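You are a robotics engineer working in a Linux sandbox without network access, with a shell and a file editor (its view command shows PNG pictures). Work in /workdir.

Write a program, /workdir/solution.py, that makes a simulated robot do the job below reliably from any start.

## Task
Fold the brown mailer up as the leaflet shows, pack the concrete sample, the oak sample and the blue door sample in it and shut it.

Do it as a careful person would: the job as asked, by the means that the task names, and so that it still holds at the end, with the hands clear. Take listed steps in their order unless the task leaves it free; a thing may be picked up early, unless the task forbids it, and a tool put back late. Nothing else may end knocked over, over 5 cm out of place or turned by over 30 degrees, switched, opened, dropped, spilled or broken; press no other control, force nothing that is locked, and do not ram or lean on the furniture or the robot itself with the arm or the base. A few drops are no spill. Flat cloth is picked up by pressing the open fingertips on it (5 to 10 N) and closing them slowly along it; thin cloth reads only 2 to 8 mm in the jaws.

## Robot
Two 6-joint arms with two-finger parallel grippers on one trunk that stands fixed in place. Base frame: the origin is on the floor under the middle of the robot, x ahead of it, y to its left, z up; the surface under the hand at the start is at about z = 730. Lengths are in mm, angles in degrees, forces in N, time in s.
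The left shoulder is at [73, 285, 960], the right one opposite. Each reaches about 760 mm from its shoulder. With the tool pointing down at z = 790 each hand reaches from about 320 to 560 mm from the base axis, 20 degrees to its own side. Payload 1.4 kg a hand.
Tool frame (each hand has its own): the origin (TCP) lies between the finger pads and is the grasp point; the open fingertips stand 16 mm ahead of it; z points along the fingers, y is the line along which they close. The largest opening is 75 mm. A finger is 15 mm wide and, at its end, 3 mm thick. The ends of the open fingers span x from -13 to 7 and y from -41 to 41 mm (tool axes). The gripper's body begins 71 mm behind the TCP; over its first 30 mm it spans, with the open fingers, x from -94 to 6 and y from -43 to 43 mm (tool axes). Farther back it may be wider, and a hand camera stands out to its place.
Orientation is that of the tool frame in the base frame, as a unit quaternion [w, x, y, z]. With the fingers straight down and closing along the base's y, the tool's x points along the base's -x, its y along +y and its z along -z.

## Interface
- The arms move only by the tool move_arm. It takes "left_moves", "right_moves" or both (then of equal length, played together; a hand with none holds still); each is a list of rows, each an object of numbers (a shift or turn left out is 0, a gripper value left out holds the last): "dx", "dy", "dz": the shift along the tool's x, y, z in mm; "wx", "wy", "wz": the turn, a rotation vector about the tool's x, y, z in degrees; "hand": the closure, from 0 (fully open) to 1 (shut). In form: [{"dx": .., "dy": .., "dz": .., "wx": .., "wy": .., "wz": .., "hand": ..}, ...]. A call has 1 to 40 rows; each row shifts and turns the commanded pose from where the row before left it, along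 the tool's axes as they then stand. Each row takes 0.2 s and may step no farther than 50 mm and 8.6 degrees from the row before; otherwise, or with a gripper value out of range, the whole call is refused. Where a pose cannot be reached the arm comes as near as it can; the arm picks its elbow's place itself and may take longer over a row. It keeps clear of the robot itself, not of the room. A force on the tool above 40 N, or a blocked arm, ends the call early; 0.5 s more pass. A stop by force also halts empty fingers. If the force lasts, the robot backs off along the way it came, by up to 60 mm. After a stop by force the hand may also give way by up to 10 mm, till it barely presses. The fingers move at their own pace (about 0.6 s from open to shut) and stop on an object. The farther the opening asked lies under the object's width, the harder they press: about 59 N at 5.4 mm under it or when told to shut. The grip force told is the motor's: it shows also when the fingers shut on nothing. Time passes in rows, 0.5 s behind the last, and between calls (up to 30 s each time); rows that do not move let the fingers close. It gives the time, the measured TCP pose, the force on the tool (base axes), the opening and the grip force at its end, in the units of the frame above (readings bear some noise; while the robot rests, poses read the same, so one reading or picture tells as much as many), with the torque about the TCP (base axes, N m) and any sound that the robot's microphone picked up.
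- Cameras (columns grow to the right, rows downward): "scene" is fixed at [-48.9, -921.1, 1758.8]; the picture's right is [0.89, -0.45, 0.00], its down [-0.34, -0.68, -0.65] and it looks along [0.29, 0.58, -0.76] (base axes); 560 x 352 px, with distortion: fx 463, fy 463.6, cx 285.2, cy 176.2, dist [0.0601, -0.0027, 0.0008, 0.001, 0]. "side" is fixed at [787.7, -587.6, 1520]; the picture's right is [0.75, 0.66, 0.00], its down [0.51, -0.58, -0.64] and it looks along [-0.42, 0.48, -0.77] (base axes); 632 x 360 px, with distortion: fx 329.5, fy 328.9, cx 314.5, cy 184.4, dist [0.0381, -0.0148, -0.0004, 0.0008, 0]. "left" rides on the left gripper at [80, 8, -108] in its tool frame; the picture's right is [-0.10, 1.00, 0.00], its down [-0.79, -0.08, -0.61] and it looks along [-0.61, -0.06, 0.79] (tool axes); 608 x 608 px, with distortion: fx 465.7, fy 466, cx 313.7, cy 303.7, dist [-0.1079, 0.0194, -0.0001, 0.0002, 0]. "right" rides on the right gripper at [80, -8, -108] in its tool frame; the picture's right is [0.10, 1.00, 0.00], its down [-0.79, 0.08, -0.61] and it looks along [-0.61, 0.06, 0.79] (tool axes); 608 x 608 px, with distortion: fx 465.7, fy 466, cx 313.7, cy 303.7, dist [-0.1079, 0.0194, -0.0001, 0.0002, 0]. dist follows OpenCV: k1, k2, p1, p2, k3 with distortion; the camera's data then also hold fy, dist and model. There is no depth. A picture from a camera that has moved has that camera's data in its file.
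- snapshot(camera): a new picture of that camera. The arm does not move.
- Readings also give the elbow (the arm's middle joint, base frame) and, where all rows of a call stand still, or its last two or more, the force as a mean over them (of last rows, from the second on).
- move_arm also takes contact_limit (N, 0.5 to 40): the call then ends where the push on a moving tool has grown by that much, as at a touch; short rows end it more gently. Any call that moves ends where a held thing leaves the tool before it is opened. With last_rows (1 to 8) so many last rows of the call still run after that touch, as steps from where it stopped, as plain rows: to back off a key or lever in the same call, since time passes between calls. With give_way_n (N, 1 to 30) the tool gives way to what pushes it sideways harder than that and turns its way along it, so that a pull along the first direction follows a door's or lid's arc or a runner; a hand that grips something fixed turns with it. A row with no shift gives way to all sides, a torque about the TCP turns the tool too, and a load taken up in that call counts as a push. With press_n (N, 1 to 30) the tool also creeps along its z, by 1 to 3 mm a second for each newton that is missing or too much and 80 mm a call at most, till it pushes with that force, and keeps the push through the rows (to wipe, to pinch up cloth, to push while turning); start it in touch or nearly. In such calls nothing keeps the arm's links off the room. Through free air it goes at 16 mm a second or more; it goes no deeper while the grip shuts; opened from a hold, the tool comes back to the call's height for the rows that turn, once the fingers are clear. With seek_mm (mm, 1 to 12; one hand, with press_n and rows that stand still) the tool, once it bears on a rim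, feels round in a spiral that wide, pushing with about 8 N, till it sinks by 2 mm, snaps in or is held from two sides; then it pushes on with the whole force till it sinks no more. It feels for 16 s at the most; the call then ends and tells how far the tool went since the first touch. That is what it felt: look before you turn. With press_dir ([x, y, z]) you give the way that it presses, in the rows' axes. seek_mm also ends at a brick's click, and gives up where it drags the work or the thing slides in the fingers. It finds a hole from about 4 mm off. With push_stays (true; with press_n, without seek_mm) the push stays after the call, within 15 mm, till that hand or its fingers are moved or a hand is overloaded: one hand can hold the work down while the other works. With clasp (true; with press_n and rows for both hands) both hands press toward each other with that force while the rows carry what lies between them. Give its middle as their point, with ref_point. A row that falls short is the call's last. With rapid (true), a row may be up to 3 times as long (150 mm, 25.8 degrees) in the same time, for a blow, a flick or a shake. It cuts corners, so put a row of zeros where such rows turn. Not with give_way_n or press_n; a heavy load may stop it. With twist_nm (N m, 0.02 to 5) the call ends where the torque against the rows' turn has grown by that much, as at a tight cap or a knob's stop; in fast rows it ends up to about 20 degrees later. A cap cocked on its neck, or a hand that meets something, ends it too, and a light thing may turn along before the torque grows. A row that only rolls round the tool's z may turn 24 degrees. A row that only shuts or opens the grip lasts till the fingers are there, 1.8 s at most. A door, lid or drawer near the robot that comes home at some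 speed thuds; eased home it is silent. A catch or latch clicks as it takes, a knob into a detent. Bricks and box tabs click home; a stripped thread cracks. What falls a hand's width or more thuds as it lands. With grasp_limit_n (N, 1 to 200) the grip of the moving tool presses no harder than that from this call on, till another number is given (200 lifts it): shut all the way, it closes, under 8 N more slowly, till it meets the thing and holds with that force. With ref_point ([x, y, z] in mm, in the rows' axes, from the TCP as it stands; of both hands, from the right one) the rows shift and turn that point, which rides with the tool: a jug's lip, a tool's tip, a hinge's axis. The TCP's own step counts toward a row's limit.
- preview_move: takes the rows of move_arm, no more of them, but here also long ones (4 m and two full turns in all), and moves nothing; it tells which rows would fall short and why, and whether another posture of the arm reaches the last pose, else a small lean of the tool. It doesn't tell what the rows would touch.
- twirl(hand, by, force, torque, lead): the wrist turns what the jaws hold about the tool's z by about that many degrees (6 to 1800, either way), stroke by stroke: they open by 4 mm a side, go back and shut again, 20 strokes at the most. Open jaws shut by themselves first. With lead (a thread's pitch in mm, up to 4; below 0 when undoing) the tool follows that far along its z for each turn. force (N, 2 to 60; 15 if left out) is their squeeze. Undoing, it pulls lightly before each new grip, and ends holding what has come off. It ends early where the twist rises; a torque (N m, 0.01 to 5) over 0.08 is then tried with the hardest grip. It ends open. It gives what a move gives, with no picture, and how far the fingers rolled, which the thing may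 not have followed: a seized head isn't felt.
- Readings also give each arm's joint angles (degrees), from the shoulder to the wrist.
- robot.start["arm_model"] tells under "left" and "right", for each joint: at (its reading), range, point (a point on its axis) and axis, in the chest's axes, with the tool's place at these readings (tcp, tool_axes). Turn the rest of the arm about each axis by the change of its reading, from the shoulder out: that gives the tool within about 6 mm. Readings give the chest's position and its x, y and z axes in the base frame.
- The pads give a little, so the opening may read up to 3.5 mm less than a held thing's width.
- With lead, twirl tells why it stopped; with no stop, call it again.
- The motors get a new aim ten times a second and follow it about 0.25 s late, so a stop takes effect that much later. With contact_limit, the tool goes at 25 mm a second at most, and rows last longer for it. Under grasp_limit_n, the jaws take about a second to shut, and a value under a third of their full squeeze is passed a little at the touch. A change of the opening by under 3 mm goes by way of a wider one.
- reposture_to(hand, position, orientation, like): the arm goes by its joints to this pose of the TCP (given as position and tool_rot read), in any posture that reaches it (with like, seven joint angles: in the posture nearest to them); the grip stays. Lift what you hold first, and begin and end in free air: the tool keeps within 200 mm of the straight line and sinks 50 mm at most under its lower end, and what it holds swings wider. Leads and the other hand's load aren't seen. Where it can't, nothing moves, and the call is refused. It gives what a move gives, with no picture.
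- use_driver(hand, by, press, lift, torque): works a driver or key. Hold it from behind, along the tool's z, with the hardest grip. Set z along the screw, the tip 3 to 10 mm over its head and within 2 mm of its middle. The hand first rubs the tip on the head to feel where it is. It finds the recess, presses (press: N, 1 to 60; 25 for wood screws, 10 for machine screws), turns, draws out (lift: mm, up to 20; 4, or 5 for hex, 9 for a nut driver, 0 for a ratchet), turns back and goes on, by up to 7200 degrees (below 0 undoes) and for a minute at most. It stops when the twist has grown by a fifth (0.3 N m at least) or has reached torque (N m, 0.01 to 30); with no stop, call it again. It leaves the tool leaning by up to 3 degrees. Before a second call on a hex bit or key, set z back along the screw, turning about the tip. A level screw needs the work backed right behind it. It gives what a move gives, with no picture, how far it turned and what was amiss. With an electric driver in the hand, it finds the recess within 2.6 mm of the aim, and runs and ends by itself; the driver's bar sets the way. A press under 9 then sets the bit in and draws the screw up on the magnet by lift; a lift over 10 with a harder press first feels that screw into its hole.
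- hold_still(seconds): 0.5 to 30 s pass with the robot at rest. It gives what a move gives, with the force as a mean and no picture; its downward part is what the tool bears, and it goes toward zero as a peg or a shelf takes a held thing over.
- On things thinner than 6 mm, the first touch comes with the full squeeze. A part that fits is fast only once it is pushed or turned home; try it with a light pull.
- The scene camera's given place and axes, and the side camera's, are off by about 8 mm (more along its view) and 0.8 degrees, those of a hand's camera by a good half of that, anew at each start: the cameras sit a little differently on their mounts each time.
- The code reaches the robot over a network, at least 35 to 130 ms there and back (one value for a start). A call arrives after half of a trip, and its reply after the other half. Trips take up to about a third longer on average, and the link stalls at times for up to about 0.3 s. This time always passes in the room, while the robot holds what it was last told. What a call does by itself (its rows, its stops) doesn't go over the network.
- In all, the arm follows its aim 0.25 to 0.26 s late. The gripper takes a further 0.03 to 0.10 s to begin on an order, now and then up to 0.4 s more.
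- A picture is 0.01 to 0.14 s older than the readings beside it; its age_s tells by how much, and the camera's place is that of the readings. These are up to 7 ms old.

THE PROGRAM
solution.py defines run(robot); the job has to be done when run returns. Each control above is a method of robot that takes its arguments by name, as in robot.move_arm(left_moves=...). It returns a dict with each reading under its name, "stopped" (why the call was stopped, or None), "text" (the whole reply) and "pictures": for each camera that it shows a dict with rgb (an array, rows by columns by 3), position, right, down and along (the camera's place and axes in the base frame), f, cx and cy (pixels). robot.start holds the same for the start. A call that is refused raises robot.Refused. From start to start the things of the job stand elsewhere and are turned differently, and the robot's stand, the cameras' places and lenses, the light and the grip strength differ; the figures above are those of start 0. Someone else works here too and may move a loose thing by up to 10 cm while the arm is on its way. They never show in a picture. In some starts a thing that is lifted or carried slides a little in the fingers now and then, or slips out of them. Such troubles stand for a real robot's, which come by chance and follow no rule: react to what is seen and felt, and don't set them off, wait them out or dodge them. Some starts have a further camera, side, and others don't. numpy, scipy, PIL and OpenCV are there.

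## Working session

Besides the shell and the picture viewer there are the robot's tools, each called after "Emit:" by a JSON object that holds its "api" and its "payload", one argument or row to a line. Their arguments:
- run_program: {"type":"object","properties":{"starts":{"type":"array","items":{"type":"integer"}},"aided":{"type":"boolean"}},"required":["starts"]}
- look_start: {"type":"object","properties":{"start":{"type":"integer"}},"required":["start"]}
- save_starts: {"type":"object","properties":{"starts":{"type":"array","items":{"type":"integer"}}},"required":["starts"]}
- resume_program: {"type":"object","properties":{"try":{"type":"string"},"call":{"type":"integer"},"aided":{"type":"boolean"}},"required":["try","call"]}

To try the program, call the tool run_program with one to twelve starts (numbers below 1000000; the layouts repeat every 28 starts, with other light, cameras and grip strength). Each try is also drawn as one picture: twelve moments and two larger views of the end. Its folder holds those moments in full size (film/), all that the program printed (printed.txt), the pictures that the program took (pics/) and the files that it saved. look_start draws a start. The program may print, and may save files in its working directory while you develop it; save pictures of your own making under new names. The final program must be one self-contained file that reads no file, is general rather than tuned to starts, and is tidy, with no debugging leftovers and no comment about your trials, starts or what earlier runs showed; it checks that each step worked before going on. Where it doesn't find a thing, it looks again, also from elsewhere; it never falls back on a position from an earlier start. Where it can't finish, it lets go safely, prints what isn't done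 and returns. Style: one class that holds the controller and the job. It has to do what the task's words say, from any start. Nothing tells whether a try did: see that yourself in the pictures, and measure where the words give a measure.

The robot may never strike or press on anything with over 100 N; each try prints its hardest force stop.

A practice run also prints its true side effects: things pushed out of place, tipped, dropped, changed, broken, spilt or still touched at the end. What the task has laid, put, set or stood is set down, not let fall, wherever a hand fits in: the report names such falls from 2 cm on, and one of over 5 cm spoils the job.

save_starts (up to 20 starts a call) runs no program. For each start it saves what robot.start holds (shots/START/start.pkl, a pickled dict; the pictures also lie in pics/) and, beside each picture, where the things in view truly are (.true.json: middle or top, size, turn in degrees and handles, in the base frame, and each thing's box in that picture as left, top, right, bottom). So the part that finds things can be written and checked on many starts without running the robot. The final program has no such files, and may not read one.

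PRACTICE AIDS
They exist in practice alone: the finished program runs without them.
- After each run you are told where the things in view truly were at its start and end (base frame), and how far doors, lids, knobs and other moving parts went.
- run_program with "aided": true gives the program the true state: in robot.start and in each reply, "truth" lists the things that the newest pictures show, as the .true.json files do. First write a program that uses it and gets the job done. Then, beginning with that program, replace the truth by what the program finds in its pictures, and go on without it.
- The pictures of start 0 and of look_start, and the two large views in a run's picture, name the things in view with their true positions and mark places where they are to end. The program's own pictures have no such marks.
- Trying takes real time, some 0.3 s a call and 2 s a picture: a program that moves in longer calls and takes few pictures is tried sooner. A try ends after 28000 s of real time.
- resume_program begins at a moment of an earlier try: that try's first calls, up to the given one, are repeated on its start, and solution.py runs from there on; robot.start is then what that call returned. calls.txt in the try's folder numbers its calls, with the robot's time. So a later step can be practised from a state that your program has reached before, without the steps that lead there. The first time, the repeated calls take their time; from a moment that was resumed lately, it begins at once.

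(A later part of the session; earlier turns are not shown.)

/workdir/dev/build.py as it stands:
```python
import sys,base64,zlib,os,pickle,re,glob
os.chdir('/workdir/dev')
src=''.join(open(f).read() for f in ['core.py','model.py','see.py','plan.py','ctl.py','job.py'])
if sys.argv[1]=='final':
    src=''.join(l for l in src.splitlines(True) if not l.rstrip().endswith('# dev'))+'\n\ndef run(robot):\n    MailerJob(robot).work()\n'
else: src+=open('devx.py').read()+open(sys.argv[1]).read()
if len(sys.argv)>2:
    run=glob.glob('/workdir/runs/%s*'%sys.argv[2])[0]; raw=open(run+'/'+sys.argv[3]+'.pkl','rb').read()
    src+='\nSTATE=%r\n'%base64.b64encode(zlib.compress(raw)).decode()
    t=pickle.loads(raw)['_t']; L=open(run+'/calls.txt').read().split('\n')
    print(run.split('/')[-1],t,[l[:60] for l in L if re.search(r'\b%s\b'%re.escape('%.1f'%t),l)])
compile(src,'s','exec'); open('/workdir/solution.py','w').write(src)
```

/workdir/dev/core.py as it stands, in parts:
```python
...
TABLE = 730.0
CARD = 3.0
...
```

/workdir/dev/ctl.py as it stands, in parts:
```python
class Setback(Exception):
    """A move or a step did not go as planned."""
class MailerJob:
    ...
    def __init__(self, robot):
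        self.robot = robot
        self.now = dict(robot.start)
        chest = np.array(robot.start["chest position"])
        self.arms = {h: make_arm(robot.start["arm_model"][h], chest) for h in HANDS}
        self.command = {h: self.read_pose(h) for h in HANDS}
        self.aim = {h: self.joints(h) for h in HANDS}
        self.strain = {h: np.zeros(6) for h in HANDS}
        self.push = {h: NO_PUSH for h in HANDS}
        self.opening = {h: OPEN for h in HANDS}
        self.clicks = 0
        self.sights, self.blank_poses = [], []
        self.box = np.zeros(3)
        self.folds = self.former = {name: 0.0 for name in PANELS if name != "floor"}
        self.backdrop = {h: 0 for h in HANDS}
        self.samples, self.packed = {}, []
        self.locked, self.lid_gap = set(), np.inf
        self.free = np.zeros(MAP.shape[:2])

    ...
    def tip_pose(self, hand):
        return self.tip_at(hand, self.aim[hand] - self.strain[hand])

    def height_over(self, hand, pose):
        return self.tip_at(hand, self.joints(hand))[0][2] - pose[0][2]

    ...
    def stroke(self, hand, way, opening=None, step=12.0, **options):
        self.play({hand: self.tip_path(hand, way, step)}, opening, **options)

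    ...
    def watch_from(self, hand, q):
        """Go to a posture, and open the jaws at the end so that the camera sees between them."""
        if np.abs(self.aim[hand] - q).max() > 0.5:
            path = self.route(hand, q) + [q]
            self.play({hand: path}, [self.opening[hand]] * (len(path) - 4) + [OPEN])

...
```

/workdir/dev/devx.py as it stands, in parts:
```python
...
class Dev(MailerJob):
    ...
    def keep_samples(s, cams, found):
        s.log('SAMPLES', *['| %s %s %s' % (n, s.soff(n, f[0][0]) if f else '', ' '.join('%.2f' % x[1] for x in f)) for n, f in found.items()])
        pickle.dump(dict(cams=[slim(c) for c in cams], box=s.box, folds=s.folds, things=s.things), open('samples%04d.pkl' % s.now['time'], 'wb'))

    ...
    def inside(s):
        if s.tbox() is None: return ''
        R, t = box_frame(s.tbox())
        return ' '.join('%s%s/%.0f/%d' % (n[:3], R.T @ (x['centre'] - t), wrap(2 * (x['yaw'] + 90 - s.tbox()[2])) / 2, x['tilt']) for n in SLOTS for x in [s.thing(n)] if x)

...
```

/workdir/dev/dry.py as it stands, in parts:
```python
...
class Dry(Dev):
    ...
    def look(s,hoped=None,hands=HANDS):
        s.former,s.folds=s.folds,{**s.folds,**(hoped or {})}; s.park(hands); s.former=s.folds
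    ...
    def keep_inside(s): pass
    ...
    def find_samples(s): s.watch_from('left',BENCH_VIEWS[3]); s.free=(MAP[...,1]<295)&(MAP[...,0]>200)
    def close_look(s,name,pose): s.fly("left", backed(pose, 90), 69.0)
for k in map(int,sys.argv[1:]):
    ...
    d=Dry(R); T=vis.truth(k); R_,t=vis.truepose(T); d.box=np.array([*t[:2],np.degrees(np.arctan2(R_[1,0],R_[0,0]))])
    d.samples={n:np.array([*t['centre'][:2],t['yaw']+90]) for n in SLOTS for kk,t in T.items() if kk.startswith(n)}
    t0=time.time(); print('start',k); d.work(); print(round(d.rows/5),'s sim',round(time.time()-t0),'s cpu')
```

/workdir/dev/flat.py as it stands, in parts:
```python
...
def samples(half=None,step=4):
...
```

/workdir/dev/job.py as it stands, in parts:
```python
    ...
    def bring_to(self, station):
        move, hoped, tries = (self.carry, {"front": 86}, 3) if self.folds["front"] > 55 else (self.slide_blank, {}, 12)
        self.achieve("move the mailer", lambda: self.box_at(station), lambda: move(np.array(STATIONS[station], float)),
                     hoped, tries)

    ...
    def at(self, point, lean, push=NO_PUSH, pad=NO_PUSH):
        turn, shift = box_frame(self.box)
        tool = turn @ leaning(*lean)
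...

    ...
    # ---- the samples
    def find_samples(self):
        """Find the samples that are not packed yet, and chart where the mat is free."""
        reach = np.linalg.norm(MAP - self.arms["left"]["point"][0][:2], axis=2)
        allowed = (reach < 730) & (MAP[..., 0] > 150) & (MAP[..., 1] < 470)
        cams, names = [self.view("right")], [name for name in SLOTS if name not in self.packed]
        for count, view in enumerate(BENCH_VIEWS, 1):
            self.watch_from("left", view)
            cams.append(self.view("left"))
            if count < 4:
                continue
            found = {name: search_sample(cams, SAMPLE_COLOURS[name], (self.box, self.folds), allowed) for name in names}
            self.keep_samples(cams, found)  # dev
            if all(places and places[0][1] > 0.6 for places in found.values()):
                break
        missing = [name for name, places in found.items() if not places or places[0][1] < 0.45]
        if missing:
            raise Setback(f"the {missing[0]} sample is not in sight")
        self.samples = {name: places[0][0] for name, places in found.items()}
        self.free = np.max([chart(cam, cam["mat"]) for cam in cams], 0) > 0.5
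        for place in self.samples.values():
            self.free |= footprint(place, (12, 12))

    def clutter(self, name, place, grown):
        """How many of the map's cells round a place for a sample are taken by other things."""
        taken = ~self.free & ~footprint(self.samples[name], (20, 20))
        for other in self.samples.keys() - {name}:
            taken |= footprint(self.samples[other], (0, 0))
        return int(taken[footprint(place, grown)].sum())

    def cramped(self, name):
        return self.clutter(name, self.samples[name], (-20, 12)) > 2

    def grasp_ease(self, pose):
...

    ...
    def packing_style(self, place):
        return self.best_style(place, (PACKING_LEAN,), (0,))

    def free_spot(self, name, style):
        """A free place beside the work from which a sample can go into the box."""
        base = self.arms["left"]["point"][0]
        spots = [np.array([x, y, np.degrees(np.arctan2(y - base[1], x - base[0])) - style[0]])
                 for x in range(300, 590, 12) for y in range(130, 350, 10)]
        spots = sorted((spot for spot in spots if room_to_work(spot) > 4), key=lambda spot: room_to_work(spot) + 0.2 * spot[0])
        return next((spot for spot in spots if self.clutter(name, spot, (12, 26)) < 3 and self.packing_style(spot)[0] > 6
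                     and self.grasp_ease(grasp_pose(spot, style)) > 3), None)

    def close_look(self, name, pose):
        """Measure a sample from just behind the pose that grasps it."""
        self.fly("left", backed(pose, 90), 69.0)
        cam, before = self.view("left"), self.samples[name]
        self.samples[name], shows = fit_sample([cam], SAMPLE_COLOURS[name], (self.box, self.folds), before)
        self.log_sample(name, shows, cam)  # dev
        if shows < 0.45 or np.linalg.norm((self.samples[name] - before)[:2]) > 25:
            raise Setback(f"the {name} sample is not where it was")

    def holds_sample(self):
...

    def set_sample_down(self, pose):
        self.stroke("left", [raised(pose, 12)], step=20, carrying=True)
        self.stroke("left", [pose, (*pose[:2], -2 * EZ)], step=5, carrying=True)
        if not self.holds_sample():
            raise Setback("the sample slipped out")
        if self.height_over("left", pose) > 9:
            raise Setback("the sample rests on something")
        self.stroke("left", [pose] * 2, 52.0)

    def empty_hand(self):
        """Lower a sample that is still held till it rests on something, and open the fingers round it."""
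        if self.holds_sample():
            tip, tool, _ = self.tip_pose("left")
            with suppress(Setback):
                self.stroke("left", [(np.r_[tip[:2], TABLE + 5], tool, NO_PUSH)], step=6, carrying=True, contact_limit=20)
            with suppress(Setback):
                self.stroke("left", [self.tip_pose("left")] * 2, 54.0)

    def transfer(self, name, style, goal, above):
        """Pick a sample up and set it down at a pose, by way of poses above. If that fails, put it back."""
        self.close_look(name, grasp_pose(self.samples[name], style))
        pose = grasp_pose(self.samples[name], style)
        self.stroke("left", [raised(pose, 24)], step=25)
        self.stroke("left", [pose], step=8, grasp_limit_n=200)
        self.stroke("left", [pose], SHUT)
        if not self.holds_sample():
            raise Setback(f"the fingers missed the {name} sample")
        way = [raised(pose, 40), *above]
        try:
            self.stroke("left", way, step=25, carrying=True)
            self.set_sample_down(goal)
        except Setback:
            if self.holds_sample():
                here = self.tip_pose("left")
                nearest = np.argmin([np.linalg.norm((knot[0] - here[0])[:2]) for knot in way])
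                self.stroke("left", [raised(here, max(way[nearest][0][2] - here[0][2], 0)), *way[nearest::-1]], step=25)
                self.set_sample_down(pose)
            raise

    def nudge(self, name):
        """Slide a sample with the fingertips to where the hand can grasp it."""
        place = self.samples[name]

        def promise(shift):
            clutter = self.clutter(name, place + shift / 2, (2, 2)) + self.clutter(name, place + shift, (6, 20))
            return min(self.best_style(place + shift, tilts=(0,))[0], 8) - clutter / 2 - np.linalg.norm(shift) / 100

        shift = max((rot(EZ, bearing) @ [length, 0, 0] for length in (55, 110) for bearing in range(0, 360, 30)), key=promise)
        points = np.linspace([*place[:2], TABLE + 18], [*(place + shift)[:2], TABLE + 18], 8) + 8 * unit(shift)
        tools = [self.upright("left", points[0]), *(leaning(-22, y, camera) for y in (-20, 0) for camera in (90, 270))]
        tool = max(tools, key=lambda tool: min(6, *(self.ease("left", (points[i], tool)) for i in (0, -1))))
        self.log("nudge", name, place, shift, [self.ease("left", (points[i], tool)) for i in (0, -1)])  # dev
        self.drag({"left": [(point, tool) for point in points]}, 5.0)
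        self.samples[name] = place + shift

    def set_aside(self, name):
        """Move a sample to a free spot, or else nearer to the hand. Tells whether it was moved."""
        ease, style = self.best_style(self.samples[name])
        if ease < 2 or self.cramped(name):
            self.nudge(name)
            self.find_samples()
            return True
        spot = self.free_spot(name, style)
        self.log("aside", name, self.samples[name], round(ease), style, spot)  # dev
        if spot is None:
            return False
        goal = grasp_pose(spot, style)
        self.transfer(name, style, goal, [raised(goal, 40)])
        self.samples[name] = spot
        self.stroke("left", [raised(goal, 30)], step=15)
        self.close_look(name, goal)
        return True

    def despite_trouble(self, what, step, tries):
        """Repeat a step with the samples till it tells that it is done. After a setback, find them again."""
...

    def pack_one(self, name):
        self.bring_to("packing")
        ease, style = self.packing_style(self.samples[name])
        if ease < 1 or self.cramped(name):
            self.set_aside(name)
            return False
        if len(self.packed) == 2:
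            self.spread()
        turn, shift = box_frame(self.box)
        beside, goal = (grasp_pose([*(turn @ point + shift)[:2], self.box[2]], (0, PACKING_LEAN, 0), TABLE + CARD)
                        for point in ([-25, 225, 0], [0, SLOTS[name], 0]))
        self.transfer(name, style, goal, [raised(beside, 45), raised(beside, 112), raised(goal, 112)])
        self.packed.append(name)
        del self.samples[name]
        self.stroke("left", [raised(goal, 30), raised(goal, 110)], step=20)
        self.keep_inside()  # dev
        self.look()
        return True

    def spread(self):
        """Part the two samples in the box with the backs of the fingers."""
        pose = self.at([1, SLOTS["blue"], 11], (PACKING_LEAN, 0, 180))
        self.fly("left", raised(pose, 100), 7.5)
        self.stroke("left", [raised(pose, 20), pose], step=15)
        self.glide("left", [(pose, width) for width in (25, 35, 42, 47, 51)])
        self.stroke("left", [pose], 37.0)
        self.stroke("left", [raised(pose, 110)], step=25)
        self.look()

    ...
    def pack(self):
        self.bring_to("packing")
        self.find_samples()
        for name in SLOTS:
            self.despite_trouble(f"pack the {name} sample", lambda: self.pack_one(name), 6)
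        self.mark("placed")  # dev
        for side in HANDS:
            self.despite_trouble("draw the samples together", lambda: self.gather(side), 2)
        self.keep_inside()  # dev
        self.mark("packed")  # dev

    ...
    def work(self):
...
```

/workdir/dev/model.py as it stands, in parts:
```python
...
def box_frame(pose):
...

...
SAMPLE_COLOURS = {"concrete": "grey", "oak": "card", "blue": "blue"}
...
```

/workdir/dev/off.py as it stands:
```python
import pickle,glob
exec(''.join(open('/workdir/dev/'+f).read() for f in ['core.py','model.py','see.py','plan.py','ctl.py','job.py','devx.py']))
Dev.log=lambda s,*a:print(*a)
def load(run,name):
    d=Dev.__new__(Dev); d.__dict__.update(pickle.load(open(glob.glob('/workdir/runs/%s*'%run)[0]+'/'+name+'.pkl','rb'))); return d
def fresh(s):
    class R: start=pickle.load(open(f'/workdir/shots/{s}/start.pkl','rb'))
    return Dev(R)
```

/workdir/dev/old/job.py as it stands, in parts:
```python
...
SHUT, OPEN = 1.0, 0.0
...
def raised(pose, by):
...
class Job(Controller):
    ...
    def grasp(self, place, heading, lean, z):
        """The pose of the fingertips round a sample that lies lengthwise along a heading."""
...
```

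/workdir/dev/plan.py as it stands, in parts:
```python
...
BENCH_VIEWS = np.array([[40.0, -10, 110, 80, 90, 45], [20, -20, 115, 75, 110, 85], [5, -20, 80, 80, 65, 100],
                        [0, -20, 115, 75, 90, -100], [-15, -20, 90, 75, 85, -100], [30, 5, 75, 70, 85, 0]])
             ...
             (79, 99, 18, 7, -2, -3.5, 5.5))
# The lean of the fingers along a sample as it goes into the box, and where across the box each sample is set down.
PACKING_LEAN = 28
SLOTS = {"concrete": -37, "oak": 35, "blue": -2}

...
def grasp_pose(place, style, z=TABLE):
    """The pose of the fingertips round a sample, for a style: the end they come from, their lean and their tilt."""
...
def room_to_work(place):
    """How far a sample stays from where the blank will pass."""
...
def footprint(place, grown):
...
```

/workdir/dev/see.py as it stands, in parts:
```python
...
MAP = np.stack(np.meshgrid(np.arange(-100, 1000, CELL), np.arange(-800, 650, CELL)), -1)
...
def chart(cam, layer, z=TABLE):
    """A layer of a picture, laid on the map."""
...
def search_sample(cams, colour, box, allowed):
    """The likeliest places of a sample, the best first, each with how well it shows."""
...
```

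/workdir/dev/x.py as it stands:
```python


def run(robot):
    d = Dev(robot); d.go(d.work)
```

```bash
cd /workdir/dev; python - <<'E'
def sub(f,a,b):
    s=open(f).read(); assert s.count(a)==1,(f,a,s.count(a)); open(f,'w').write(s.replace(a,b))
def between(f,a,b,new):
    s=open(f).read(); i=s.index(a); j=s.index(b,i); open(f,'w').write(s[:i]+new+s[j:])
sub('ctl.py',"""        self.samples, self.packed = {}, []
""","""        self.samples, self.packed, self.lost_over_box = {}, [], set()
        self.failed_grasps = dict.fromkeys(SLOTS, 0)
""")
between('job.py','    def find_samples(self):','    def clutter(','''    def over_floor(self, points):
        turn, shift = box_frame(self.box)
        return (np.abs((points[..., :2] - shift[:2]) @ turn[:2, :2]) < (58, 95)).all(-1)

    def find_samples(self):
        """Find the samples that are not packed yet, and chart where the mat is free."""
        reach = np.linalg.norm(MAP - self.arms["left"]["point"][0][:2], axis=2)
        allowed = (reach < 730) & (MAP[..., 0] > 150) & (MAP[..., 1] < 470) & ~(self.over_floor(MAP) & bool(self.locked))
        cams, names = [self.view("right")], [name for name in SLOTS if name not in self.packed]
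        for count, view in enumerate(BENCH_VIEWS, 1):
            self.watch_from("left", view)
            cams.append(self.view("left"))
            if count < 4:
                continue
            found = {name: search_sample(cams, SAMPLE_COLOURS[name], (self.box, self.folds), allowed) for name in names}
            self.keep_samples(cams, found)  # dev
            if all(places and places[0][1] > 0.6 for places in found.values()):
                break
        self.samples = {name: places[0][0] for name, places in found.items() if places and places[0][1] > 0.45}
        for name in found.keys() - self.samples.keys():
            if name not in self.lost_over_box:
                raise Setback(f"the {name} sample is not in sight")
            print(f"The {name} sample slipped out over the box and is not on the table, so it lies in the box.")
            self.packed.append(name)
        self.lost_over_box &= set(self.packed)
        self.free = np.max([chart(cam, cam["mat"]) for cam in cams], 0) > 0.5
        for place in self.samples.values():
            self.free |= footprint(place, (12, 12))

''')
sub('job.py','''    def cramped(self, name):
        return self.clutter(name, self.samples[name], (-20, 12)) > 2
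''','''    def hard_to_grasp(self, name):
        return self.failed_grasps[name] > 1 or self.clutter(name, self.samples[name], (-20, 12)) > 2
''')
sub('job.py',"if ease < 2 or self.cramped(name):","if ease < 2 or self.hard_to_grasp(name):")
sub('job.py',"if ease < 1 or self.cramped(name):","if ease < 1 or self.hard_to_grasp(name):")
between('job.py','    def free_spot(','    def close_look(','''    def free_spot(self, name, style):
        """A free place from which a sample can go into the box: beside the work, or else one to grasp it anew at."""
        def fits(spot, margins):
            return (self.clutter(name, spot, margins) < 3 and self.packing_style(spot)[0] > 6
                    and self.grasp_ease(grasp_pose(spot, style)) > 3)

        base, place = self.arms["left"]["point"][0], self.samples[name]
        spots = [np.array([x, y, np.degrees(np.arctan2(y - base[1], x - base[0])) - style[0]])
                 for x in range(336, 590, 12) for y in range(-100, 350, 10)]
        beside = sorted((spot for spot in spots if room_to_work(spot) > 4), key=lambda spot: room_to_work(spot) + 0.2 * spot[0])
        choices = [(spot, (12, 26)) for spot in beside]
        if room_to_work(place) < -6 and style[1] != PACKING_LEAN:
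            choices += [(spot, (12, 26)) for spot in sorted(spots, key=lambda spot: np.linalg.norm(spot[:2] - (420, 100)))]
        elif room_to_work(place) < -6 or self.locked:
            choices += [(spot, (4, 18)) for spot in beside]
        return next((spot for spot, margins in choices if fits(spot, margins)), None)

''')
sub('job.py','''        if self.height_over("left", pose) > 9:''','''        if self.height_over("left", pose) > (25 if self.lost_over_box else 9):''')
between('job.py','    def transfer(','        way = [raised(pose, 40), *above]','''    def grasp(self, name, style):
        self.failed_grasps[name] += 1
        self.close_look(name, grasp_pose(self.samples[name], style))
        pose = grasp_pose(self.samples[name], style)
        self.stroke("left", [raised(pose, 24)], step=25)
        self.stroke("left", [pose], step=8, grasp_limit_n=200)
        self.stroke("left", [pose], SHUT)
        if not self.holds_sample():
            raise Setback(f"the fingers missed the {name} sample")
        self.failed_grasps[name] = 0
        return pose

    def transfer(self, name, style, goal, above):
        """Pick a sample up and set it down at a pose, by way of poses above. If that fails, put it back."""
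        pose = self.grasp(name, style)
''')
sub('job.py','''            if self.holds_sample():
                here = self.tip_pose("left")
                nearest''','''            here = self.tip_pose("left")
            if self.holds_sample():
                nearest''')
sub('job.py','''                self.set_sample_down(pose)
            raise
''','''                self.set_sample_down(pose)
            elif self.locked and self.over_floor(here[0]):
                self.lost_over_box.add(name)
            raise
''')
sub('job.py','''        self.samples[name] = place + shift
''','''        self.failed_grasps[name] = 0
        self.samples[name] = place + shift
''')
sub('job.py','''    def pack_one(self, name):
        self.bring_to("packing")
''','''    def pack_one(self, name):
        if name in self.packed:
            return True
        self.bring_to("packing")
''')
sub('job.py','''        if len(self.packed) == 2:
''','''        if len(self.packed) == 2 and not self.lost_over_box:
''')
E
sed -i 's/def find_samples(s): s.watch_from(.left.,BENCH_VIEWS\[3\]); s.free=(MAP\[...,1\]<295)&(MAP\[...,0\]>200)/def find_samples(s): s.watch_from("left",BENCH_VIEWS[3]); s.free=(MAP[...,1]<295)\&(MAP[...,0]>200)\&(paint(MAP.shape[:2],np.split(cells(placed(OUTLINES,s.box,s.folds)),OUTLINE_ENDS))==0)/' dry.py; grep -c OUTLINE_ENDS dry.py
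(timeout 300 python dry.py 20 22 9 > /tmp/d1.txt 2>&1 &) ; timeout 300 python dry.py 27 11 24 > /tmp/d2.txt 2>&1; sleep 10; cat /tmp/d1.txt /tmp/d2.txt | cut -c1-520
```

```text
1
start 20
aside oak [385. -35. -54.] 65 (0, 28, 0) [360. 210. -17.] aside blue [ 409. -147.  151.] 31 (180, 28, 0) [ 456.  210. -193.] aside concrete [272.   1. -26.] 8 (0, 0, 0) [420. 100. -29.] aside concrete [420. 100. -29.] 50 (0, 28, 0) [552. 190. -13.] s33/33* s18/18 The mailer is folded, packed and shut.
787 s sim 17 s cpu
start 22
aside blue [487. 205. 124.] 60 (180, 28, 0) [ 360.  210. -197.] aside concrete [260.  51. -36.] 16 (0, 0, -9) [456. 210. -13.] aside oak [255. 200. -47.] 9 (0, 0, 0) None s11/11 s23/23 aside oak [255. 200. -47.] 9 (0, 0, 0) [456. 210. -13.] The mailer is folded, packed and shut.
773 s sim 16 s cpu
start 9
aside oak [325.  15.  74.] 49 (180, 28, 0) [ 528.  190. -193.] aside concrete [411. 184. -23.] 40 (0, 28, 0) [360. 210. -17.] aside blue [622.  63. -73.] 32 (0, 42, 9) [420. 100. -29.] aside blue [420. 100. -29.] 50 (0, 28, 0) None s26/26* s29/29 The mailer is folded, packed and shut.
774 s sim 21 s cpu
start 27
aside concrete [277. 188. 164.] 8 (180, 0, 0) None     nudge blue [617. 131. 242.] [-47.6  27.5   0. ] [np.float64(21.17856071385191), np.float64(50.70798631816179)]
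aside blue [569. 158. 242.] 10 (180, 28, 0) [ 552.  190. -193.] aside concrete [277. 188. 164.] 8 (180, 0, 0) None s10/10 s29/38 s11/11 aside concrete [277. 188. 164.] 8 (180, 0, 0) [ 360.  210. -197.] The mailer is folded, packed and shut.
799 s sim 39 s cpu
start 11
    nudge blue [710. 123. -49.] [-47.6  27.5   0. ] [np.float64(16.36059743153596), np.float64(48.11338591837673)]
aside blue [662. 150. -49.] 23 (0, 42, 0) None s17/17 s31/35 s6/6 aside blue [662. 150. -49.] 23 (0, 42, 0) [396. 220. -13.] The mailer is folded, packed and shut.
788 s sim 33 s cpu
start 24
aside concrete [359. 166. 175.] 51 (180, 14, 0) [ 444.  210. -193.] aside oak [511. 124.  48.] 34 (0, 28, 0) [540. 190. -13.] aside blue [333. 278.   0.] 27 (0, 14, 0) None s10/10 s31/31 aside blue [333. 278.   0.] 27 (0, 14, 0) [360. 210. -17.] The mailer is folded, packed and shut.
779 s sim 12 s cpu
```

```bash
cd /workdir/dev; python - <<'E'
def between(f,a,b,new):
    s=open(f).read(); i=s.index(a); j=s.index(b,i); open(f,'w').write(s[:i]+new+s[j:])
between('job.py','    def free_spot(','    def close_look(','''    def free_spot(self, name, style):
        """A free place from which a sample can go into the box: beside the work, or else one to grasp it anew at."""
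        def first_fit(spots, margins, style):
            return next((spot for spot in spots if self.clutter(name, spot, margins) < 3
                         and self.packing_style(spot)[0] > 6 and self.grasp_ease(grasp_pose(spot, style)) > 3), None)

        base, urgent = self.arms["left"]["point"][0], room_to_work(self.samples[name]) < -6
        spots = [np.array([x, y, np.degrees(np.arctan2(y - base[1], x - base[0])) - style[0]])
                 for x in range(336, 590, 12) for y in range(-100, 350, 10)]
        beside = [spot for spot in spots if room_to_work(spot) > 4]
        beside.sort(key=lambda spot: room_to_work(spot) + 0.2 * spot[0])
        spot = first_fit(beside, (12, 26), style)
        if spot is None and (urgent or self.locked):
            spot = first_fit(beside, (4, 18), style)
        if spot is None and urgent and first_fit(beside, (6, 20), (style[0], PACKING_LEAN, 0)) is not None:
            spot = first_fit(sorted(spots, key=lambda spot: np.linalg.norm(spot[:2] - (420, 100))), (12, 26), style)
        return spot

''')
E
(timeout 300 python dry.py 20 > /tmp/d1.txt 2>&1 &) ; timeout 300 python dry.py 9 > /tmp/d2.txt 2>&1; sleep 3; cat /tmp/d1.txt /tmp/d2.txt | cut -c1-520; python build.py x.py
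```

```text
start 20
aside oak [385. -35. -54.] 65 (0, 28, 0) [360. 210. -17.] aside blue [ 409. -147.  151.] 31 (180, 28, 0) [ 456.  210. -193.] aside concrete [272.   1. -26.] 8 (0, 0, 0) [420. 100. -29.] aside concrete [420. 100. -29.] 50 (0, 28, 0) [552. 190. -13.] s33/33* s18/18 The mailer is folded, packed and shut.
787 s sim 20 s cpu
start 9
aside oak [325.  15.  74.] 49 (180, 28, 0) [ 528.  190. -193.] aside concrete [411. 184. -23.] 40 (0, 28, 0) [360. 210. -17.] aside blue [622.  63. -73.] 32 (0, 42, 9) None s26/26* s29/29 aside blue [622.  63. -73.] 32 (0, 42, 9) [444. 210. -13.] The mailer is folded, packed and shut.
775 s sim 23 s cpu
```

```bash
cd /workdir/dev; python - <<'E'
def sub(f,a,b):
    s=open(f).read(); assert s.count(a)==1,(f,a,s.count(a)); open(f,'w').write(s.replace(a,b))
def between(f,a,b,new):
    s=open(f).read(); i=s.index(a); j=s.index(b,i); open(f,'w').write(s[:i]+new+s[j:])
between('job.py','    def free_spot(','    def close_look(','''    def free_spot(self, name, style):
        """A free place beside the work from which a sample can go into the box.

        For one that lies in the blank's way, a place to grasp it anew at will do, or any place beside the work."""
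        def first_fit(spots, margins, style, packable=True):
            return next((spot for spot in spots if self.clutter(name, spot, margins) < 3
                         and self.grasp_ease(grasp_pose(spot, style)) > 3
                         and (not packable or self.packing_style(spot)[0] > 6)), None)

        base, urgent = self.arms["left"]["point"][0], room_to_work(self.samples[name]) < -6 and not self.locked
        spots = [np.array([x, y, np.degrees(np.arctan2(y - base[1], x - base[0])) - style[0]])
                 for x in range(264, 660, 12) for y in range(-100, 350, 10)]
        beside = [spot for spot in spots if room_to_work(spot) > 4]
        beside.sort(key=lambda spot: room_to_work(spot) + 0.2 * spot[0] + 60 * (spot[0] not in PARKING_X))
        spot = first_fit(beside, (12, 26), style)
        if spot is None and (urgent or self.locked):
            spot = first_fit(beside, (4, 18), style)
        if spot is None and urgent and first_fit(beside, (6, 20), (style[0], PACKING_LEAN, 0)) is not None:
            spot = first_fit(sorted(spots, key=lambda spot: np.linalg.norm(spot[:2] - (420, 100))), (12, 26), style)
        return first_fit(beside, (4, 18), style, False) if spot is None and urgent else spot

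''')
between('job.py','    def pack_one(','    def spread(','''    def pack_one(self):
        """Bring the first sample that can be moved into the box, or nearer to it. Tells if none is left."""
        self.bring_to("packing")
        for name, place in self.samples.items():
            ease, style = self.packing_style(place)
            if ease >= 1 and not self.hard_to_grasp(name):
                self.put_in(name, style)
                break
            if self.set_aside(name):
                break
        return not self.samples

    def put_in(self, name, style):
        if len(self.packed) == 2 and not self.lost_over_box:
            self.spread()
        turn, shift = box_frame(self.box)
        beside, goal = (grasp_pose([*(turn @ point + shift)[:2], self.box[2]], (0, PACKING_LEAN, 0), TABLE + CARD)
                        for point in ([-25, 225, 0], [0, SLOTS[len(self.packed)], 0]))
        self.transfer(name, style, goal, [raised(beside, 45), raised(beside, 112), raised(goal, 112)])
        self.packed.append(name)
        del self.samples[name]
        self.stroke("left", [raised(goal, 30), raised(goal, 110)], step=20)
        self.keep_inside()  # dev
        self.look()

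''')
sub('job.py','''        for name in SLOTS:
            self.despite_trouble(f"pack the {name} sample", lambda: self.pack_one(name), 6)
''','''        self.despite_trouble("pack the samples", self.pack_one, 16)
''')
sub('job.py','SLOTS["blue"]','SLOTS[2]')
sub('job.py','[name for name in SLOTS if name not in self.packed]','[name for name in SAMPLE_COLOURS if name not in self.packed]')
sub('ctl.py','dict.fromkeys(SLOTS, 0)','dict.fromkeys(SAMPLE_COLOURS, 0)')
sub('plan.py','''# The lean of the fingers along a sample as it goes into the box, and where across the box each sample is set down.
PACKING_LEAN = 28
SLOTS = {"concrete": -37, "oak": 35, "blue": -2}''','''# The lean of the fingers along a sample as it goes into the box, and where across the box each in turn is set down.
PACKING_LEAN = 28
SLOTS = (-37, 35, -2)
# Samples that are set aside at these distances leave room for each other.
PARKING_X = (360, 456, 552)''')
sub('devx.py','for n in SLOTS for x','for n in SAMPLE_COLOURS for x')
sub('dry.py','for n in SLOTS for kk','for n in SAMPLE_COLOURS for kk')
E
(timeout 560 python dry.py 0 1 2 3 4 5 6 7 8 9 10 11 12 13 > /tmp/d1.txt 2>&1 &) ; timeout 560 python dry.py 14 15 16 17 18 19 20 21 22 23 24 25 26 27 > /tmp/d2.txt 2>&1; sleep 40; cat /tmp/d1.txt /tmp/d2.txt | tr '\n' ' ' | sed 's/start /\n/g; s/The mailer is folded, packed and shut./OK/g; s/aside //g; s/  */ /g; s/\. / /g; s/\.\]/]/g; s/np.float64//g' | cut -c1-330
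```

```text
0 oak [533 192 209] 56 (180, 28, 0) [ 360 210 -197] blue [241 -21 25] 9 (180, 28, 0) [ 456 210 -193] concrete [238 81 32] 6 (180, 28, -9) [ 552 190 -193] s20/20 s30/47 s19/19 OK 812 s sim 16 s cpu 
1 oak [421 29 191] 56 (180, 28, 0) [ 552 190 -193] concrete [301 103 207] 12 (180, 14, 0) [ 420 100 -209] concrete [ 420 100 -209] 50 (180, 28, 0) [ 648 170 -192] s12/12 s31/50 s21/21 OK 805 s sim 23 s cpu 
2 blue [453 146 33] 54 (0, 28, 0) [360 230 -13] concrete [338 134 20] 38 (0, 14, 0) [552 190 -13] s9/9 s27/27 OK 765 s sim 12 s cpu 
3 blue [530 110 33] 43 (0, 28, 0) [360 210 -17] oak [617 293 -86] 13 (180, 14, -9) [ 552 190 -193] s8/8 s30/47 s19/19 OK 788 s sim 18 s cpu 
4 oak [273 120 268] 31 (0, 28, 0) [552 190 -13] concrete [397 180 245] 19 (180, 28, 0) [ 360 210 -197] nudge blue [256 253 26] [ 27.5 -47.6 0 ] [(32.22140453352053), (40.65043828127851)] blue [284 205 26] 20 (0, 0, 0) [456 210 -13] s28/38 s12/12 OK 794 s sim 20 s cpu 
5 blue [443 108 -26] 54 (0, 28, 0) [456 210 -13] nudge oak [193 134 -78] [55 95.3 0 ] [(19.565003069704005), (34.63325849277366)] s9/9 s32/42 s12/12 move the mailer nudge concrete [279 171 62] [55 0 0] [(24.650704043052936), (55.13304079545432)] OK 800 s sim 20 s cpu 
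6 oak [492 190 -23] 59 (0, 28, 0) [552 190 -13] concrete [386 170 -8] 28 (0, 28, 0) [360 210 -17] s11/11 s18/18 OK 761 s sim 11 s cpu 
7 oak [634 52 106] 21 (180, 42, 9) [ 516 200 -192] s14/14 s31/50 s21/21 OK 780 s sim 17 s cpu 
8 blue [443 97 187] 63 (180, 28, 0) [ 360 210 -197] concrete [351 5 167] 46 (180, 14, 0) [ 456 220 -191] s18/18 s31/32 OK 770 s sim 12 s cpu 
9 oak [325 15 74] 49 (180, 28, 0) [ 552 190 -193] concrete [411 184 -23] 40 (0, 28, 0) [360 210 -17] blue [622 63 -73] 32 (0, 42, 9) [456 210 -13] s26/26* s29/29 OK 774 s sim 19 s cpu 
10 blue [432 133 -59] 56 (0, 28, 0) [360 210 -17] concrete [250 109 -79] 23 (0, 28, 0) [456 210 -13] s9/9 s30/68 s30/39 s11/11 OK 809 s sim 15 s cpu 
11 nudge blue [710 123 -49] [-47.6 27.5 0 ] [(16.36059743153596), (48.11338591837673)] blue [662 150 -49] 23 (0, 42, 0) None s17/17 s31/35 s6/6 blue [662 150 -49] 23 (0, 42, 0) [456 210 -13] OK 789 s sim 37 s cpu 
12 concrete [533 77 169] 55 (180, 28, 0) [ 360 210 -197] blue [282 113 150] 21 (180, 0, 0) [ 456 210 -193] oak [390 101 234] 9 (0, 28, 0) [552 190 -13] s13/13 s30/62 s31/33 OK 809 s sim 14 s cpu 
13 oak [341 138 195] 38 (180, 14, 0) [ 360 210 -197] concrete [605 153 24] 25 (0, 28, 0) [552 190 -13] s12/12 s32/56 s26/26 OK 794 s sim 13 s cpu 
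14 concrete [257 238 65] 21 (0, 14, 0) [360 210 -17] oak [258 79 228] 16 (0, 28, 0) [576 180 -13] s32/32 OK 760 s sim 13 s cpu 
15 s16/16 s30/30 OK 746 s sim 14 s cpu 
16 blue [319 -27 -85] 58 (0, 28, 0) [456 220 -11] concrete [399 152 -26] 40 (0, 28, 0) [360 210 -17] oak [641 55 -4] 29 (0, 42, 0) [552 190 -13] s17/17 s23/23 OK 775 s sim 13 s cpu 
17 concrete [383 34 -21] 34 (0, 28, 0) [360 210 -17] oak [540 173 59] 27 (0, 28, 0) [456 210 -13] blue [514 70 257] 21 (0, 28, 0) [552 190 -13] s17/17 OK 763 s sim 11 s cpu 
18 concrete [437 198 69] 20 (0, 28, 0) [456 210 -13] blue [614 69 153] 10 (180, 28, 0) [ 552 190 -193] s14/14 s31/35 s6/6 OK 790 s sim 14 s cpu 
19 s12/12 s30/38 s10/10 OK 757 s sim 13 s cpu 
20 oak [385 -35 -54] 65 (0, 28, 0) [360 210 -17] blue [ 409 -147 151] 31 (180, 28, 0) [ 456 210 -193] concrete [272 1 -26] 8 (0, 0, 0) [420 100 -29] concrete [420 100 -29] 50 (0, 28, 0) [552 190 -13] s33/33* s18/18 OK 787 s sim 27 s cpu 
21 blue [478 176 21] 64 (0, 28, 0) [456 210 -13] oak [621 198 58] 24 (0, 28, -9) [552 190 -13] s15/15 s26/26 OK 767 s sim 13 s cpu 
22 blue [487 205 124] 60 (180, 28, 0) [ 360 210 -197] concrete [260 51 -36] 16 (0, 0, -9) [456 210 -13] oak [255 200 -47] 9 (0, 0, 0) None s11/11 s23/23 oak [255 200 -47] 9 (0, 0, 0) [456 210 -13] OK 773 s sim 17 s cpu 
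23 blue [396 81 -78] 58 (0, 28, 0) [360 210 -17] concrete [251 102 61] 27 (180, 28, 0) [ 456 210 -193] oak [550 175 67] 16 (0, 28, 0) [552 190 -13] s13/13 s17/17 OK 780 s sim 11 s cpu 
24 concrete [359 166 175] 51 (180, 14, 0) [ 456 210 -193] oak [511 124 48] 34 (0, 28, 0) [552 190 -13] blue [333 278 0] 27 (0, 14, 0) [360 210 -17] s10/10 s31/31 OK 777 s sim 12 s cpu 
25 blue [454 40 11] 56 (0, 28, 0) [456 210 -13] oak [318 38 -32] 30 (0, 14, 0) [552 190 -13] s21/21 s17/17 OK 768 s sim 11 s cpu 
26 concrete [390 152 177] 30 (180, 28, 0) [ 360 210 -197] s15/15 s26/26 OK 753 s sim 11 s cpu 
27 concrete [277 188 164] 8 (180, 0, 0) None nudge blue [617 131 242] [-47.6 27.5 0 ] [(21.17856071385191), (50.70798631816179)] blue [569 158 242] 10 (180, 28, 0) [ 552 190 -193] concrete [277 188 164] 8 (180, 0, 0) None s10/10 s29/38 s11/11 concrete [277 188 164] 8 (180, 0, 0) [ 360 210 -197] OK 799 s sim 42 s cpu 
```

```bash
cd /workdir/dev; python build.py x.py
```

```text
(no output)
```

Emit:
{"api": "run_program", "payload": {
  "starts": [48,54,55,32,33,28,38,40,50,52,67,65],
  "aided": true
}}

```text
start 48: the program ran to its end; ended at 142 s after 87 calls; force stops 0; side effects: none; picture: runs/068_start48/film.png
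truly, at the start (base frame, mm): brown mailer middle [250.0, -352.0, 731.0], turned 139.0 degrees; concrete sample middle [272.0, 1.0, 738.0], turned -116.0 degrees; brown mailer inside top [248.0, -355.0, 733.0], turned 139.0 degrees; oak sample middle [385.0, -35.0, 738.0], turned -144.0 degrees; blue door sample middle [409.0, -147.0, 738.0], turned 61.0 degrees; brown mailer front wall middle [314.0, -278.0, 731.0], turned to 0.0 degrees (shut 90.0, open 0.0); brown mailer left outer wall middle [357.0, -443.0, 731.0], turned to 0.0 degrees (shut 90.0, open 0.0); brown mailer left front ear middle [410.0, -362.0, 731.0], turned to -0.0 degrees (shut 90.0, open 0.0); soap pump flange middle [491.0, 180.0, 760.0], turned -135.0 degrees; brown mailer back wall middle [186.0, -427.0, 731.0], turned to -0.0 degrees (shut 90.0, open 0.0); brown mailer right front ear middle [216.0, -196.0, 731.0], turned to -0.0 degrees (shut 90.0, open 0.0); brown mailer right outer wall middle [144.0, -261.0, 731.0], turned to 0.0 degrees (shut 90.0, open 0.0); brown mailer left wall top middle [387.0, -469.0, 731.0], turned to 0.0 degrees (shut 90.0, open 0.0); brown mailer left back ear middle [284.0, -509.0, 731.0], turned to 0.0 degrees (shut 90.0, open 0.0); spout bush middle [407.0, 124.0, 747.0], turned -135.0 degrees; brown mailer right wall top middle [114.0, -235.0, 731.0], turned to 0.0 degrees (shut 90.0, open 0.0)
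truly, at the end (base frame, mm): brown mailer middle [250.0, -352.0, 731.0], turned 139.0 degrees; concrete sample middle [272.0, 1.0, 738.0], turned -116.0 degrees; brown mailer inside top [248.0, -355.0, 733.0], turned 139.0 degrees; oak sample middle [385.0, -35.0, 738.0], turned -144.0 degrees; blue door sample middle [409.0, -147.0, 738.0], turned 61.0 degrees; spout bush middle [407.0, 124.0, 747.0], turned -135.0 degrees; brown mailer front wall middle [314.0, -278.0, 731.0], turned to 0.0 degrees (shut 90.0, open 0.0); brown mailer right front ear middle [216.0, -196.0, 731.0], turned to -0.0 degrees (shut 90.0, open 0.0); brown mailer right outer wall middle [144.0, -261.0, 731.0], turned to 0.0 degrees (shut 90.0, open 0.0); brown mailer left front ear middle [410.0, -362.0, 731.0], turned to -0.0 degrees (shut 90.0, open 0.0); brown mailer back wall middle [186.0, -427.0, 731.0], turned to -0.0 degrees (shut 90.0, open 0.0); brown mailer left outer wall middle [357.0, -443.0, 731.0], turned to 0.0 degrees (shut 90.0, open 0.0); soap pump flange middle [491.0, 180.0, 760.0], turned -135.0 degrees; spout trim ring middle [456.0, 74.0, 736.0], turned -135.0 degrees; brown mailer right wall top middle [114.0, -235.0, 731.0], turned to 0.0 degrees (shut 90.0, open 0.0); soap pump middle [541.0, 131.0, 778.0], turned -135.0 degrees
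truly, parts that move: brown mailer front wall turns from 90 (shut) to 0 (open) degrees: 0 at the start, 0 to 0 on the way, 0 at the end; brown mailer left outer wall turns from 90 (shut) to 0 (open) degrees: 0 at the start, 0 to 0 on the way, 0 at the end; brown mailer left front ear turns from 90 (shut) to 0 (open) degrees: -0 at the start, -0 to -0 on the way, -0 at the end; brown mailer back wall turns from 90 (shut) to 0 (open) degrees: -0 at the start, -0 to -0 on the way, -0 at the end; brown mailer right front ear turns from 90 (shut) to 0 (open) degrees: -0 at the start, -0 to -0 on the way, -0 at the end; brown mailer right outer wall turns from 90 (shut) to 0 (open) degrees: 0 at the start, 0 to 0 on the way, 0 at the end; brown mailer left wall top turns from 90 (shut) to 0 (open) degrees: 0 at the start, 0 to 0 on the way, 0 at the end; brown mailer left back ear turns from 90 (shut) to 0 (open) degrees: 0 at the start, 0 to 0 on the way, 0 at the end
Stopped: the hands' cameras could not be placed on the blank. Not done: folding the mailer, packing the samples, shutting the mailer.
t138 {}

start 54: the program ran to its end; ended at 1095 s after 593 calls; force stops 0; side effects: none; picture: runs/068_start54/film.png
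truly, at the start (base frame, mm): brown mailer middle [552.0, -143.0, 731.0], turned 121.0 degrees; concrete sample middle [390.0, 152.0, 738.0], turned 87.0 degrees; brown mailer inside top [548.0, -145.0, 733.0], turned 121.0 degrees; oak sample middle [463.0, 336.0, 738.0], turned 80.0 degrees; blue door sample middle [572.0, 264.0, 738.0], turned 74.0 degrees; brown mailer right lid wing middle [324.0, -139.0, 731.0], turned to 0.0 degrees (shut 90.0, open 0.0); brown mailer right back ear middle [404.0, -82.0, 731.0], turned to 0.0 degrees (shut 90.0, open 0.0); soap pump flange middle [370.0, 525.0, 760.0], turned -90.0 degrees; spout bush middle [350.0, 425.0, 747.0], turned -90.0 degrees; brown mailer right wall top middle [460.0, 12.0, 731.0], turned to 0.0 degrees (shut 90.0, open 0.0); brown mailer right outer wall middle [481.0, -22.0, 731.0], turned to 0.0 degrees (shut 90.0, open 0.0); brown mailer lid middle [385.0, -242.0, 731.0], turned to 0.0 degrees (shut 90.0, open 0.0); soap pump middle [440.0, 525.0, 778.0], turned -90.0 degrees; brown mailer right inner wall middle [440.0, 46.0, 731.0], turned to 0.0 degrees (shut 90.0, open 0.0); brown mailer back wall middle [467.0, -193.0, 731.0], turned to -0.0 degrees (shut 90.0, open 0.0); brown mailer tuck flap middle [305.0, -289.0, 731.0], turned to -0.0 degrees (shut 90.0, open 0.0)
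truly, at the end (base frame, mm): brown mailer middle [386.0, -38.0, 731.0], turned -90.0 degrees; concrete sample middle [386.0, -98.0, 741.0], turned 94.0 degrees; oak sample middle [382.0, 12.0, 741.0], turned 86.0 degrees; blue door sample middle [383.0, -40.0, 741.0], turned 90.0 degrees; brown mailer left wall top middle [386.0, 62.0, 805.0], turned to 83.1 degrees (shut 90.0, open 0.0); brown mailer left front ear middle [350.0, 62.0, 769.0], turned to 89.5 degrees (shut 90.0, open 0.0); brown mailer right wall top middle [386.0, -139.0, 805.0], turned to 86.4 degrees (shut 90.0, open 0.0); brown mailer left lid wing middle [387.0, 53.0, 775.0], turned to 91.0 degrees (shut 90.0, open 0.0); brown mailer left outer wall middle [386.0, 65.0, 768.0], turned to 89.7 degrees (shut 90.0, open 0.0); brown mailer left inner wall middle [386.0, 58.0, 769.0], turned to 96.3 degrees (shut 90.0, open 0.0); brown mailer lid middle [386.0, -38.0, 802.0], turned to 91.2 degrees (shut 90.0, open 0.0); brown mailer right front ear middle [349.0, -138.0, 769.0], turned to 89.5 degrees (shut 90.0, open 0.0); brown mailer left back ear middle [419.0, 62.0, 766.0], turned to 89.6 degrees (shut 90.0, open 0.0); brown mailer front wall middle [322.0, -38.0, 768.0], turned to 86.0 degrees (shut 90.0, open 0.0); brown mailer tuck flap middle [327.0, -38.0, 767.0], turned to 88.4 degrees (shut 90.0, open 0.0); brown mailer right outer wall middle [386.0, -142.0, 768.0], turned to 89.6 degrees (shut 90.0, open 0.0)
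truly, parts that move: brown mailer right lid wing turns from 90 (shut) to 0 (open) degrees: 0 at the start, 0 to 172 on the way, 92.1 at the end; brown mailer right back ear turns from 90 (shut) to 0 (open) degrees: 0 at the start, -1.3 to 154.6 on the way, 89.6 at the end; brown mailer right wall top turns from 90 (shut) to 0 (open) degrees: 0 at the start, 0 to 99.3 on the way, 86.4 at the end; brown mailer right outer wall turns from 90 (shut) to 0 (open) degrees: 0 at the start, -0.5 to 90.3 on the way, 89.6 at the end; brown mailer lid turns from 90 (shut) to 0 (open) degrees: 0 at the start, -19.6 to 91.2 on the way, 91.2 at the end; brown mailer right inner wall turns from 90 (shut) to 0 (open) degrees: 0 at the start, -0.1 to 108.8 on the way, 93 at the end; brown mailer back wall turns from 90 (shut) to 0 (open) degrees: -0 at the start, -0 to 91.1 on the way, 91 at the end; brown mailer tuck flap turns from 90 (shut) to 0 (open) degrees: -0 at the start, -0 to 118.4 on the way, 88.4 at the end
The mailer is folded, packed and shut.
t1095 {'Rw': 92, 'Rbe': 90, 'Rt': 86, 'Ro': 90, 'lid': 91, 'Ri': 93, 'back': 91, 'tuck': 88, 'Rfe': 90, 'Lw': 91, 'Lbe': 90, 'front': 86, 'Lo': 90, 'Lt': 83, 'Li': 96, 'Lfe': 90}

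start 55: the program ran to its end; ended at 1207 s after 651 calls; force stops 1, the hardest at 40 N; side effects: none; picture: runs/068_start55/film.png
truly, at the start (base frame, mm): brown mailer middle [351.0, -55.0, 731.0], turned -109.0 degrees; concrete sample middle [277.0, 188.0, 738.0], turned 74.0 degrees; brown mailer inside top [355.0, -57.0, 733.0], turned -109.0 degrees; oak sample middle [433.0, 278.0, 738.0], turned 119.0 degrees; blue door sample middle [617.0, 131.0, 738.0], turned 152.0 degrees; brown mailer front wall middle [259.0, -24.0, 731.0], turned to 0.0 degrees (shut 90.0, open 0.0); brown mailer right outer wall middle [306.0, -188.0, 731.0], turned to -0.0 degrees (shut 90.0, open 0.0); brown mailer right front ear middle [219.0, -145.0, 731.0], turned to -0.0 degrees (shut 90.0, open 0.0); brown mailer back wall middle [444.0, -87.0, 731.0], turned to -0.0 degrees (shut 90.0, open 0.0); brown mailer right wall top middle [294.0, -226.0, 731.0], turned to 0.0 degrees (shut 90.0, open 0.0); brown mailer right back ear middle [402.0, -207.0, 731.0], turned to 0.0 degrees (shut 90.0, open 0.0); brown mailer right inner wall middle [281.0, -263.0, 731.0], turned to 0.0 degrees (shut 90.0, open 0.0); brown mailer left front ear middle [301.0, 97.0, 731.0], turned to -0.0 degrees (shut 90.0, open 0.0); brown mailer left outer wall middle [396.0, 77.0, 731.0], turned to 0.0 degrees (shut 90.0, open 0.0); brown mailer left back ear middle [484.0, 35.0, 731.0], turned to 0.0 degrees (shut 90.0, open 0.0); brown mailer left wall top middle [409.0, 115.0, 731.0], turned to 0.0 degrees (shut 90.0, open 0.0)
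truly, at the end (base frame, mm): brown mailer middle [390.0, -42.0, 731.0], turned -91.0 degrees; concrete sample middle [390.0, -100.0, 741.0], turned 93.0 degrees; brown mailer inside top [394.0, -42.0, 733.0], turned -91.0 degrees; oak sample middle [393.0, 13.0, 741.0], turned 84.0 degrees; blue door sample middle [388.0, -41.0, 741.0], turned 89.0 degrees; brown mailer left wall top middle [391.0, 58.0, 805.0], turned to 83.6 degrees (shut 90.0, open 0.0); brown mailer left front ear middle [355.0, 59.0, 768.0], turned to 89.5 degrees (shut 90.0, open 0.0); brown mailer left lid wing middle [392.0, 51.0, 775.0], turned to 89.2 degrees (shut 90.0, open 0.0); brown mailer right wall top middle [389.0, -142.0, 805.0], turned to 85.7 degrees (shut 90.0, open 0.0); brown mailer left outer wall middle [391.0, 62.0, 768.0], turned to 89.7 degrees (shut 90.0, open 0.0); brown mailer left inner wall middle [391.0, 55.0, 769.0], turned to 95.8 degrees (shut 90.0, open 0.0); brown mailer lid middle [390.0, -42.0, 802.0], turned to 91.2 degrees (shut 90.0, open 0.0); brown mailer left back ear middle [424.0, 58.0, 766.0], turned to 89.6 degrees (shut 90.0, open 0.0); brown mailer right front ear middle [353.0, -141.0, 768.0], turned to 89.5 degrees (shut 90.0, open 0.0); brown mailer front wall middle [326.0, -41.0, 768.0], turned to 86.6 degrees (shut 90.0, open 0.0); brown mailer tuck flap middle [331.0, -41.0, 767.0], turned to 88.4 degrees (shut 90.0, open 0.0)
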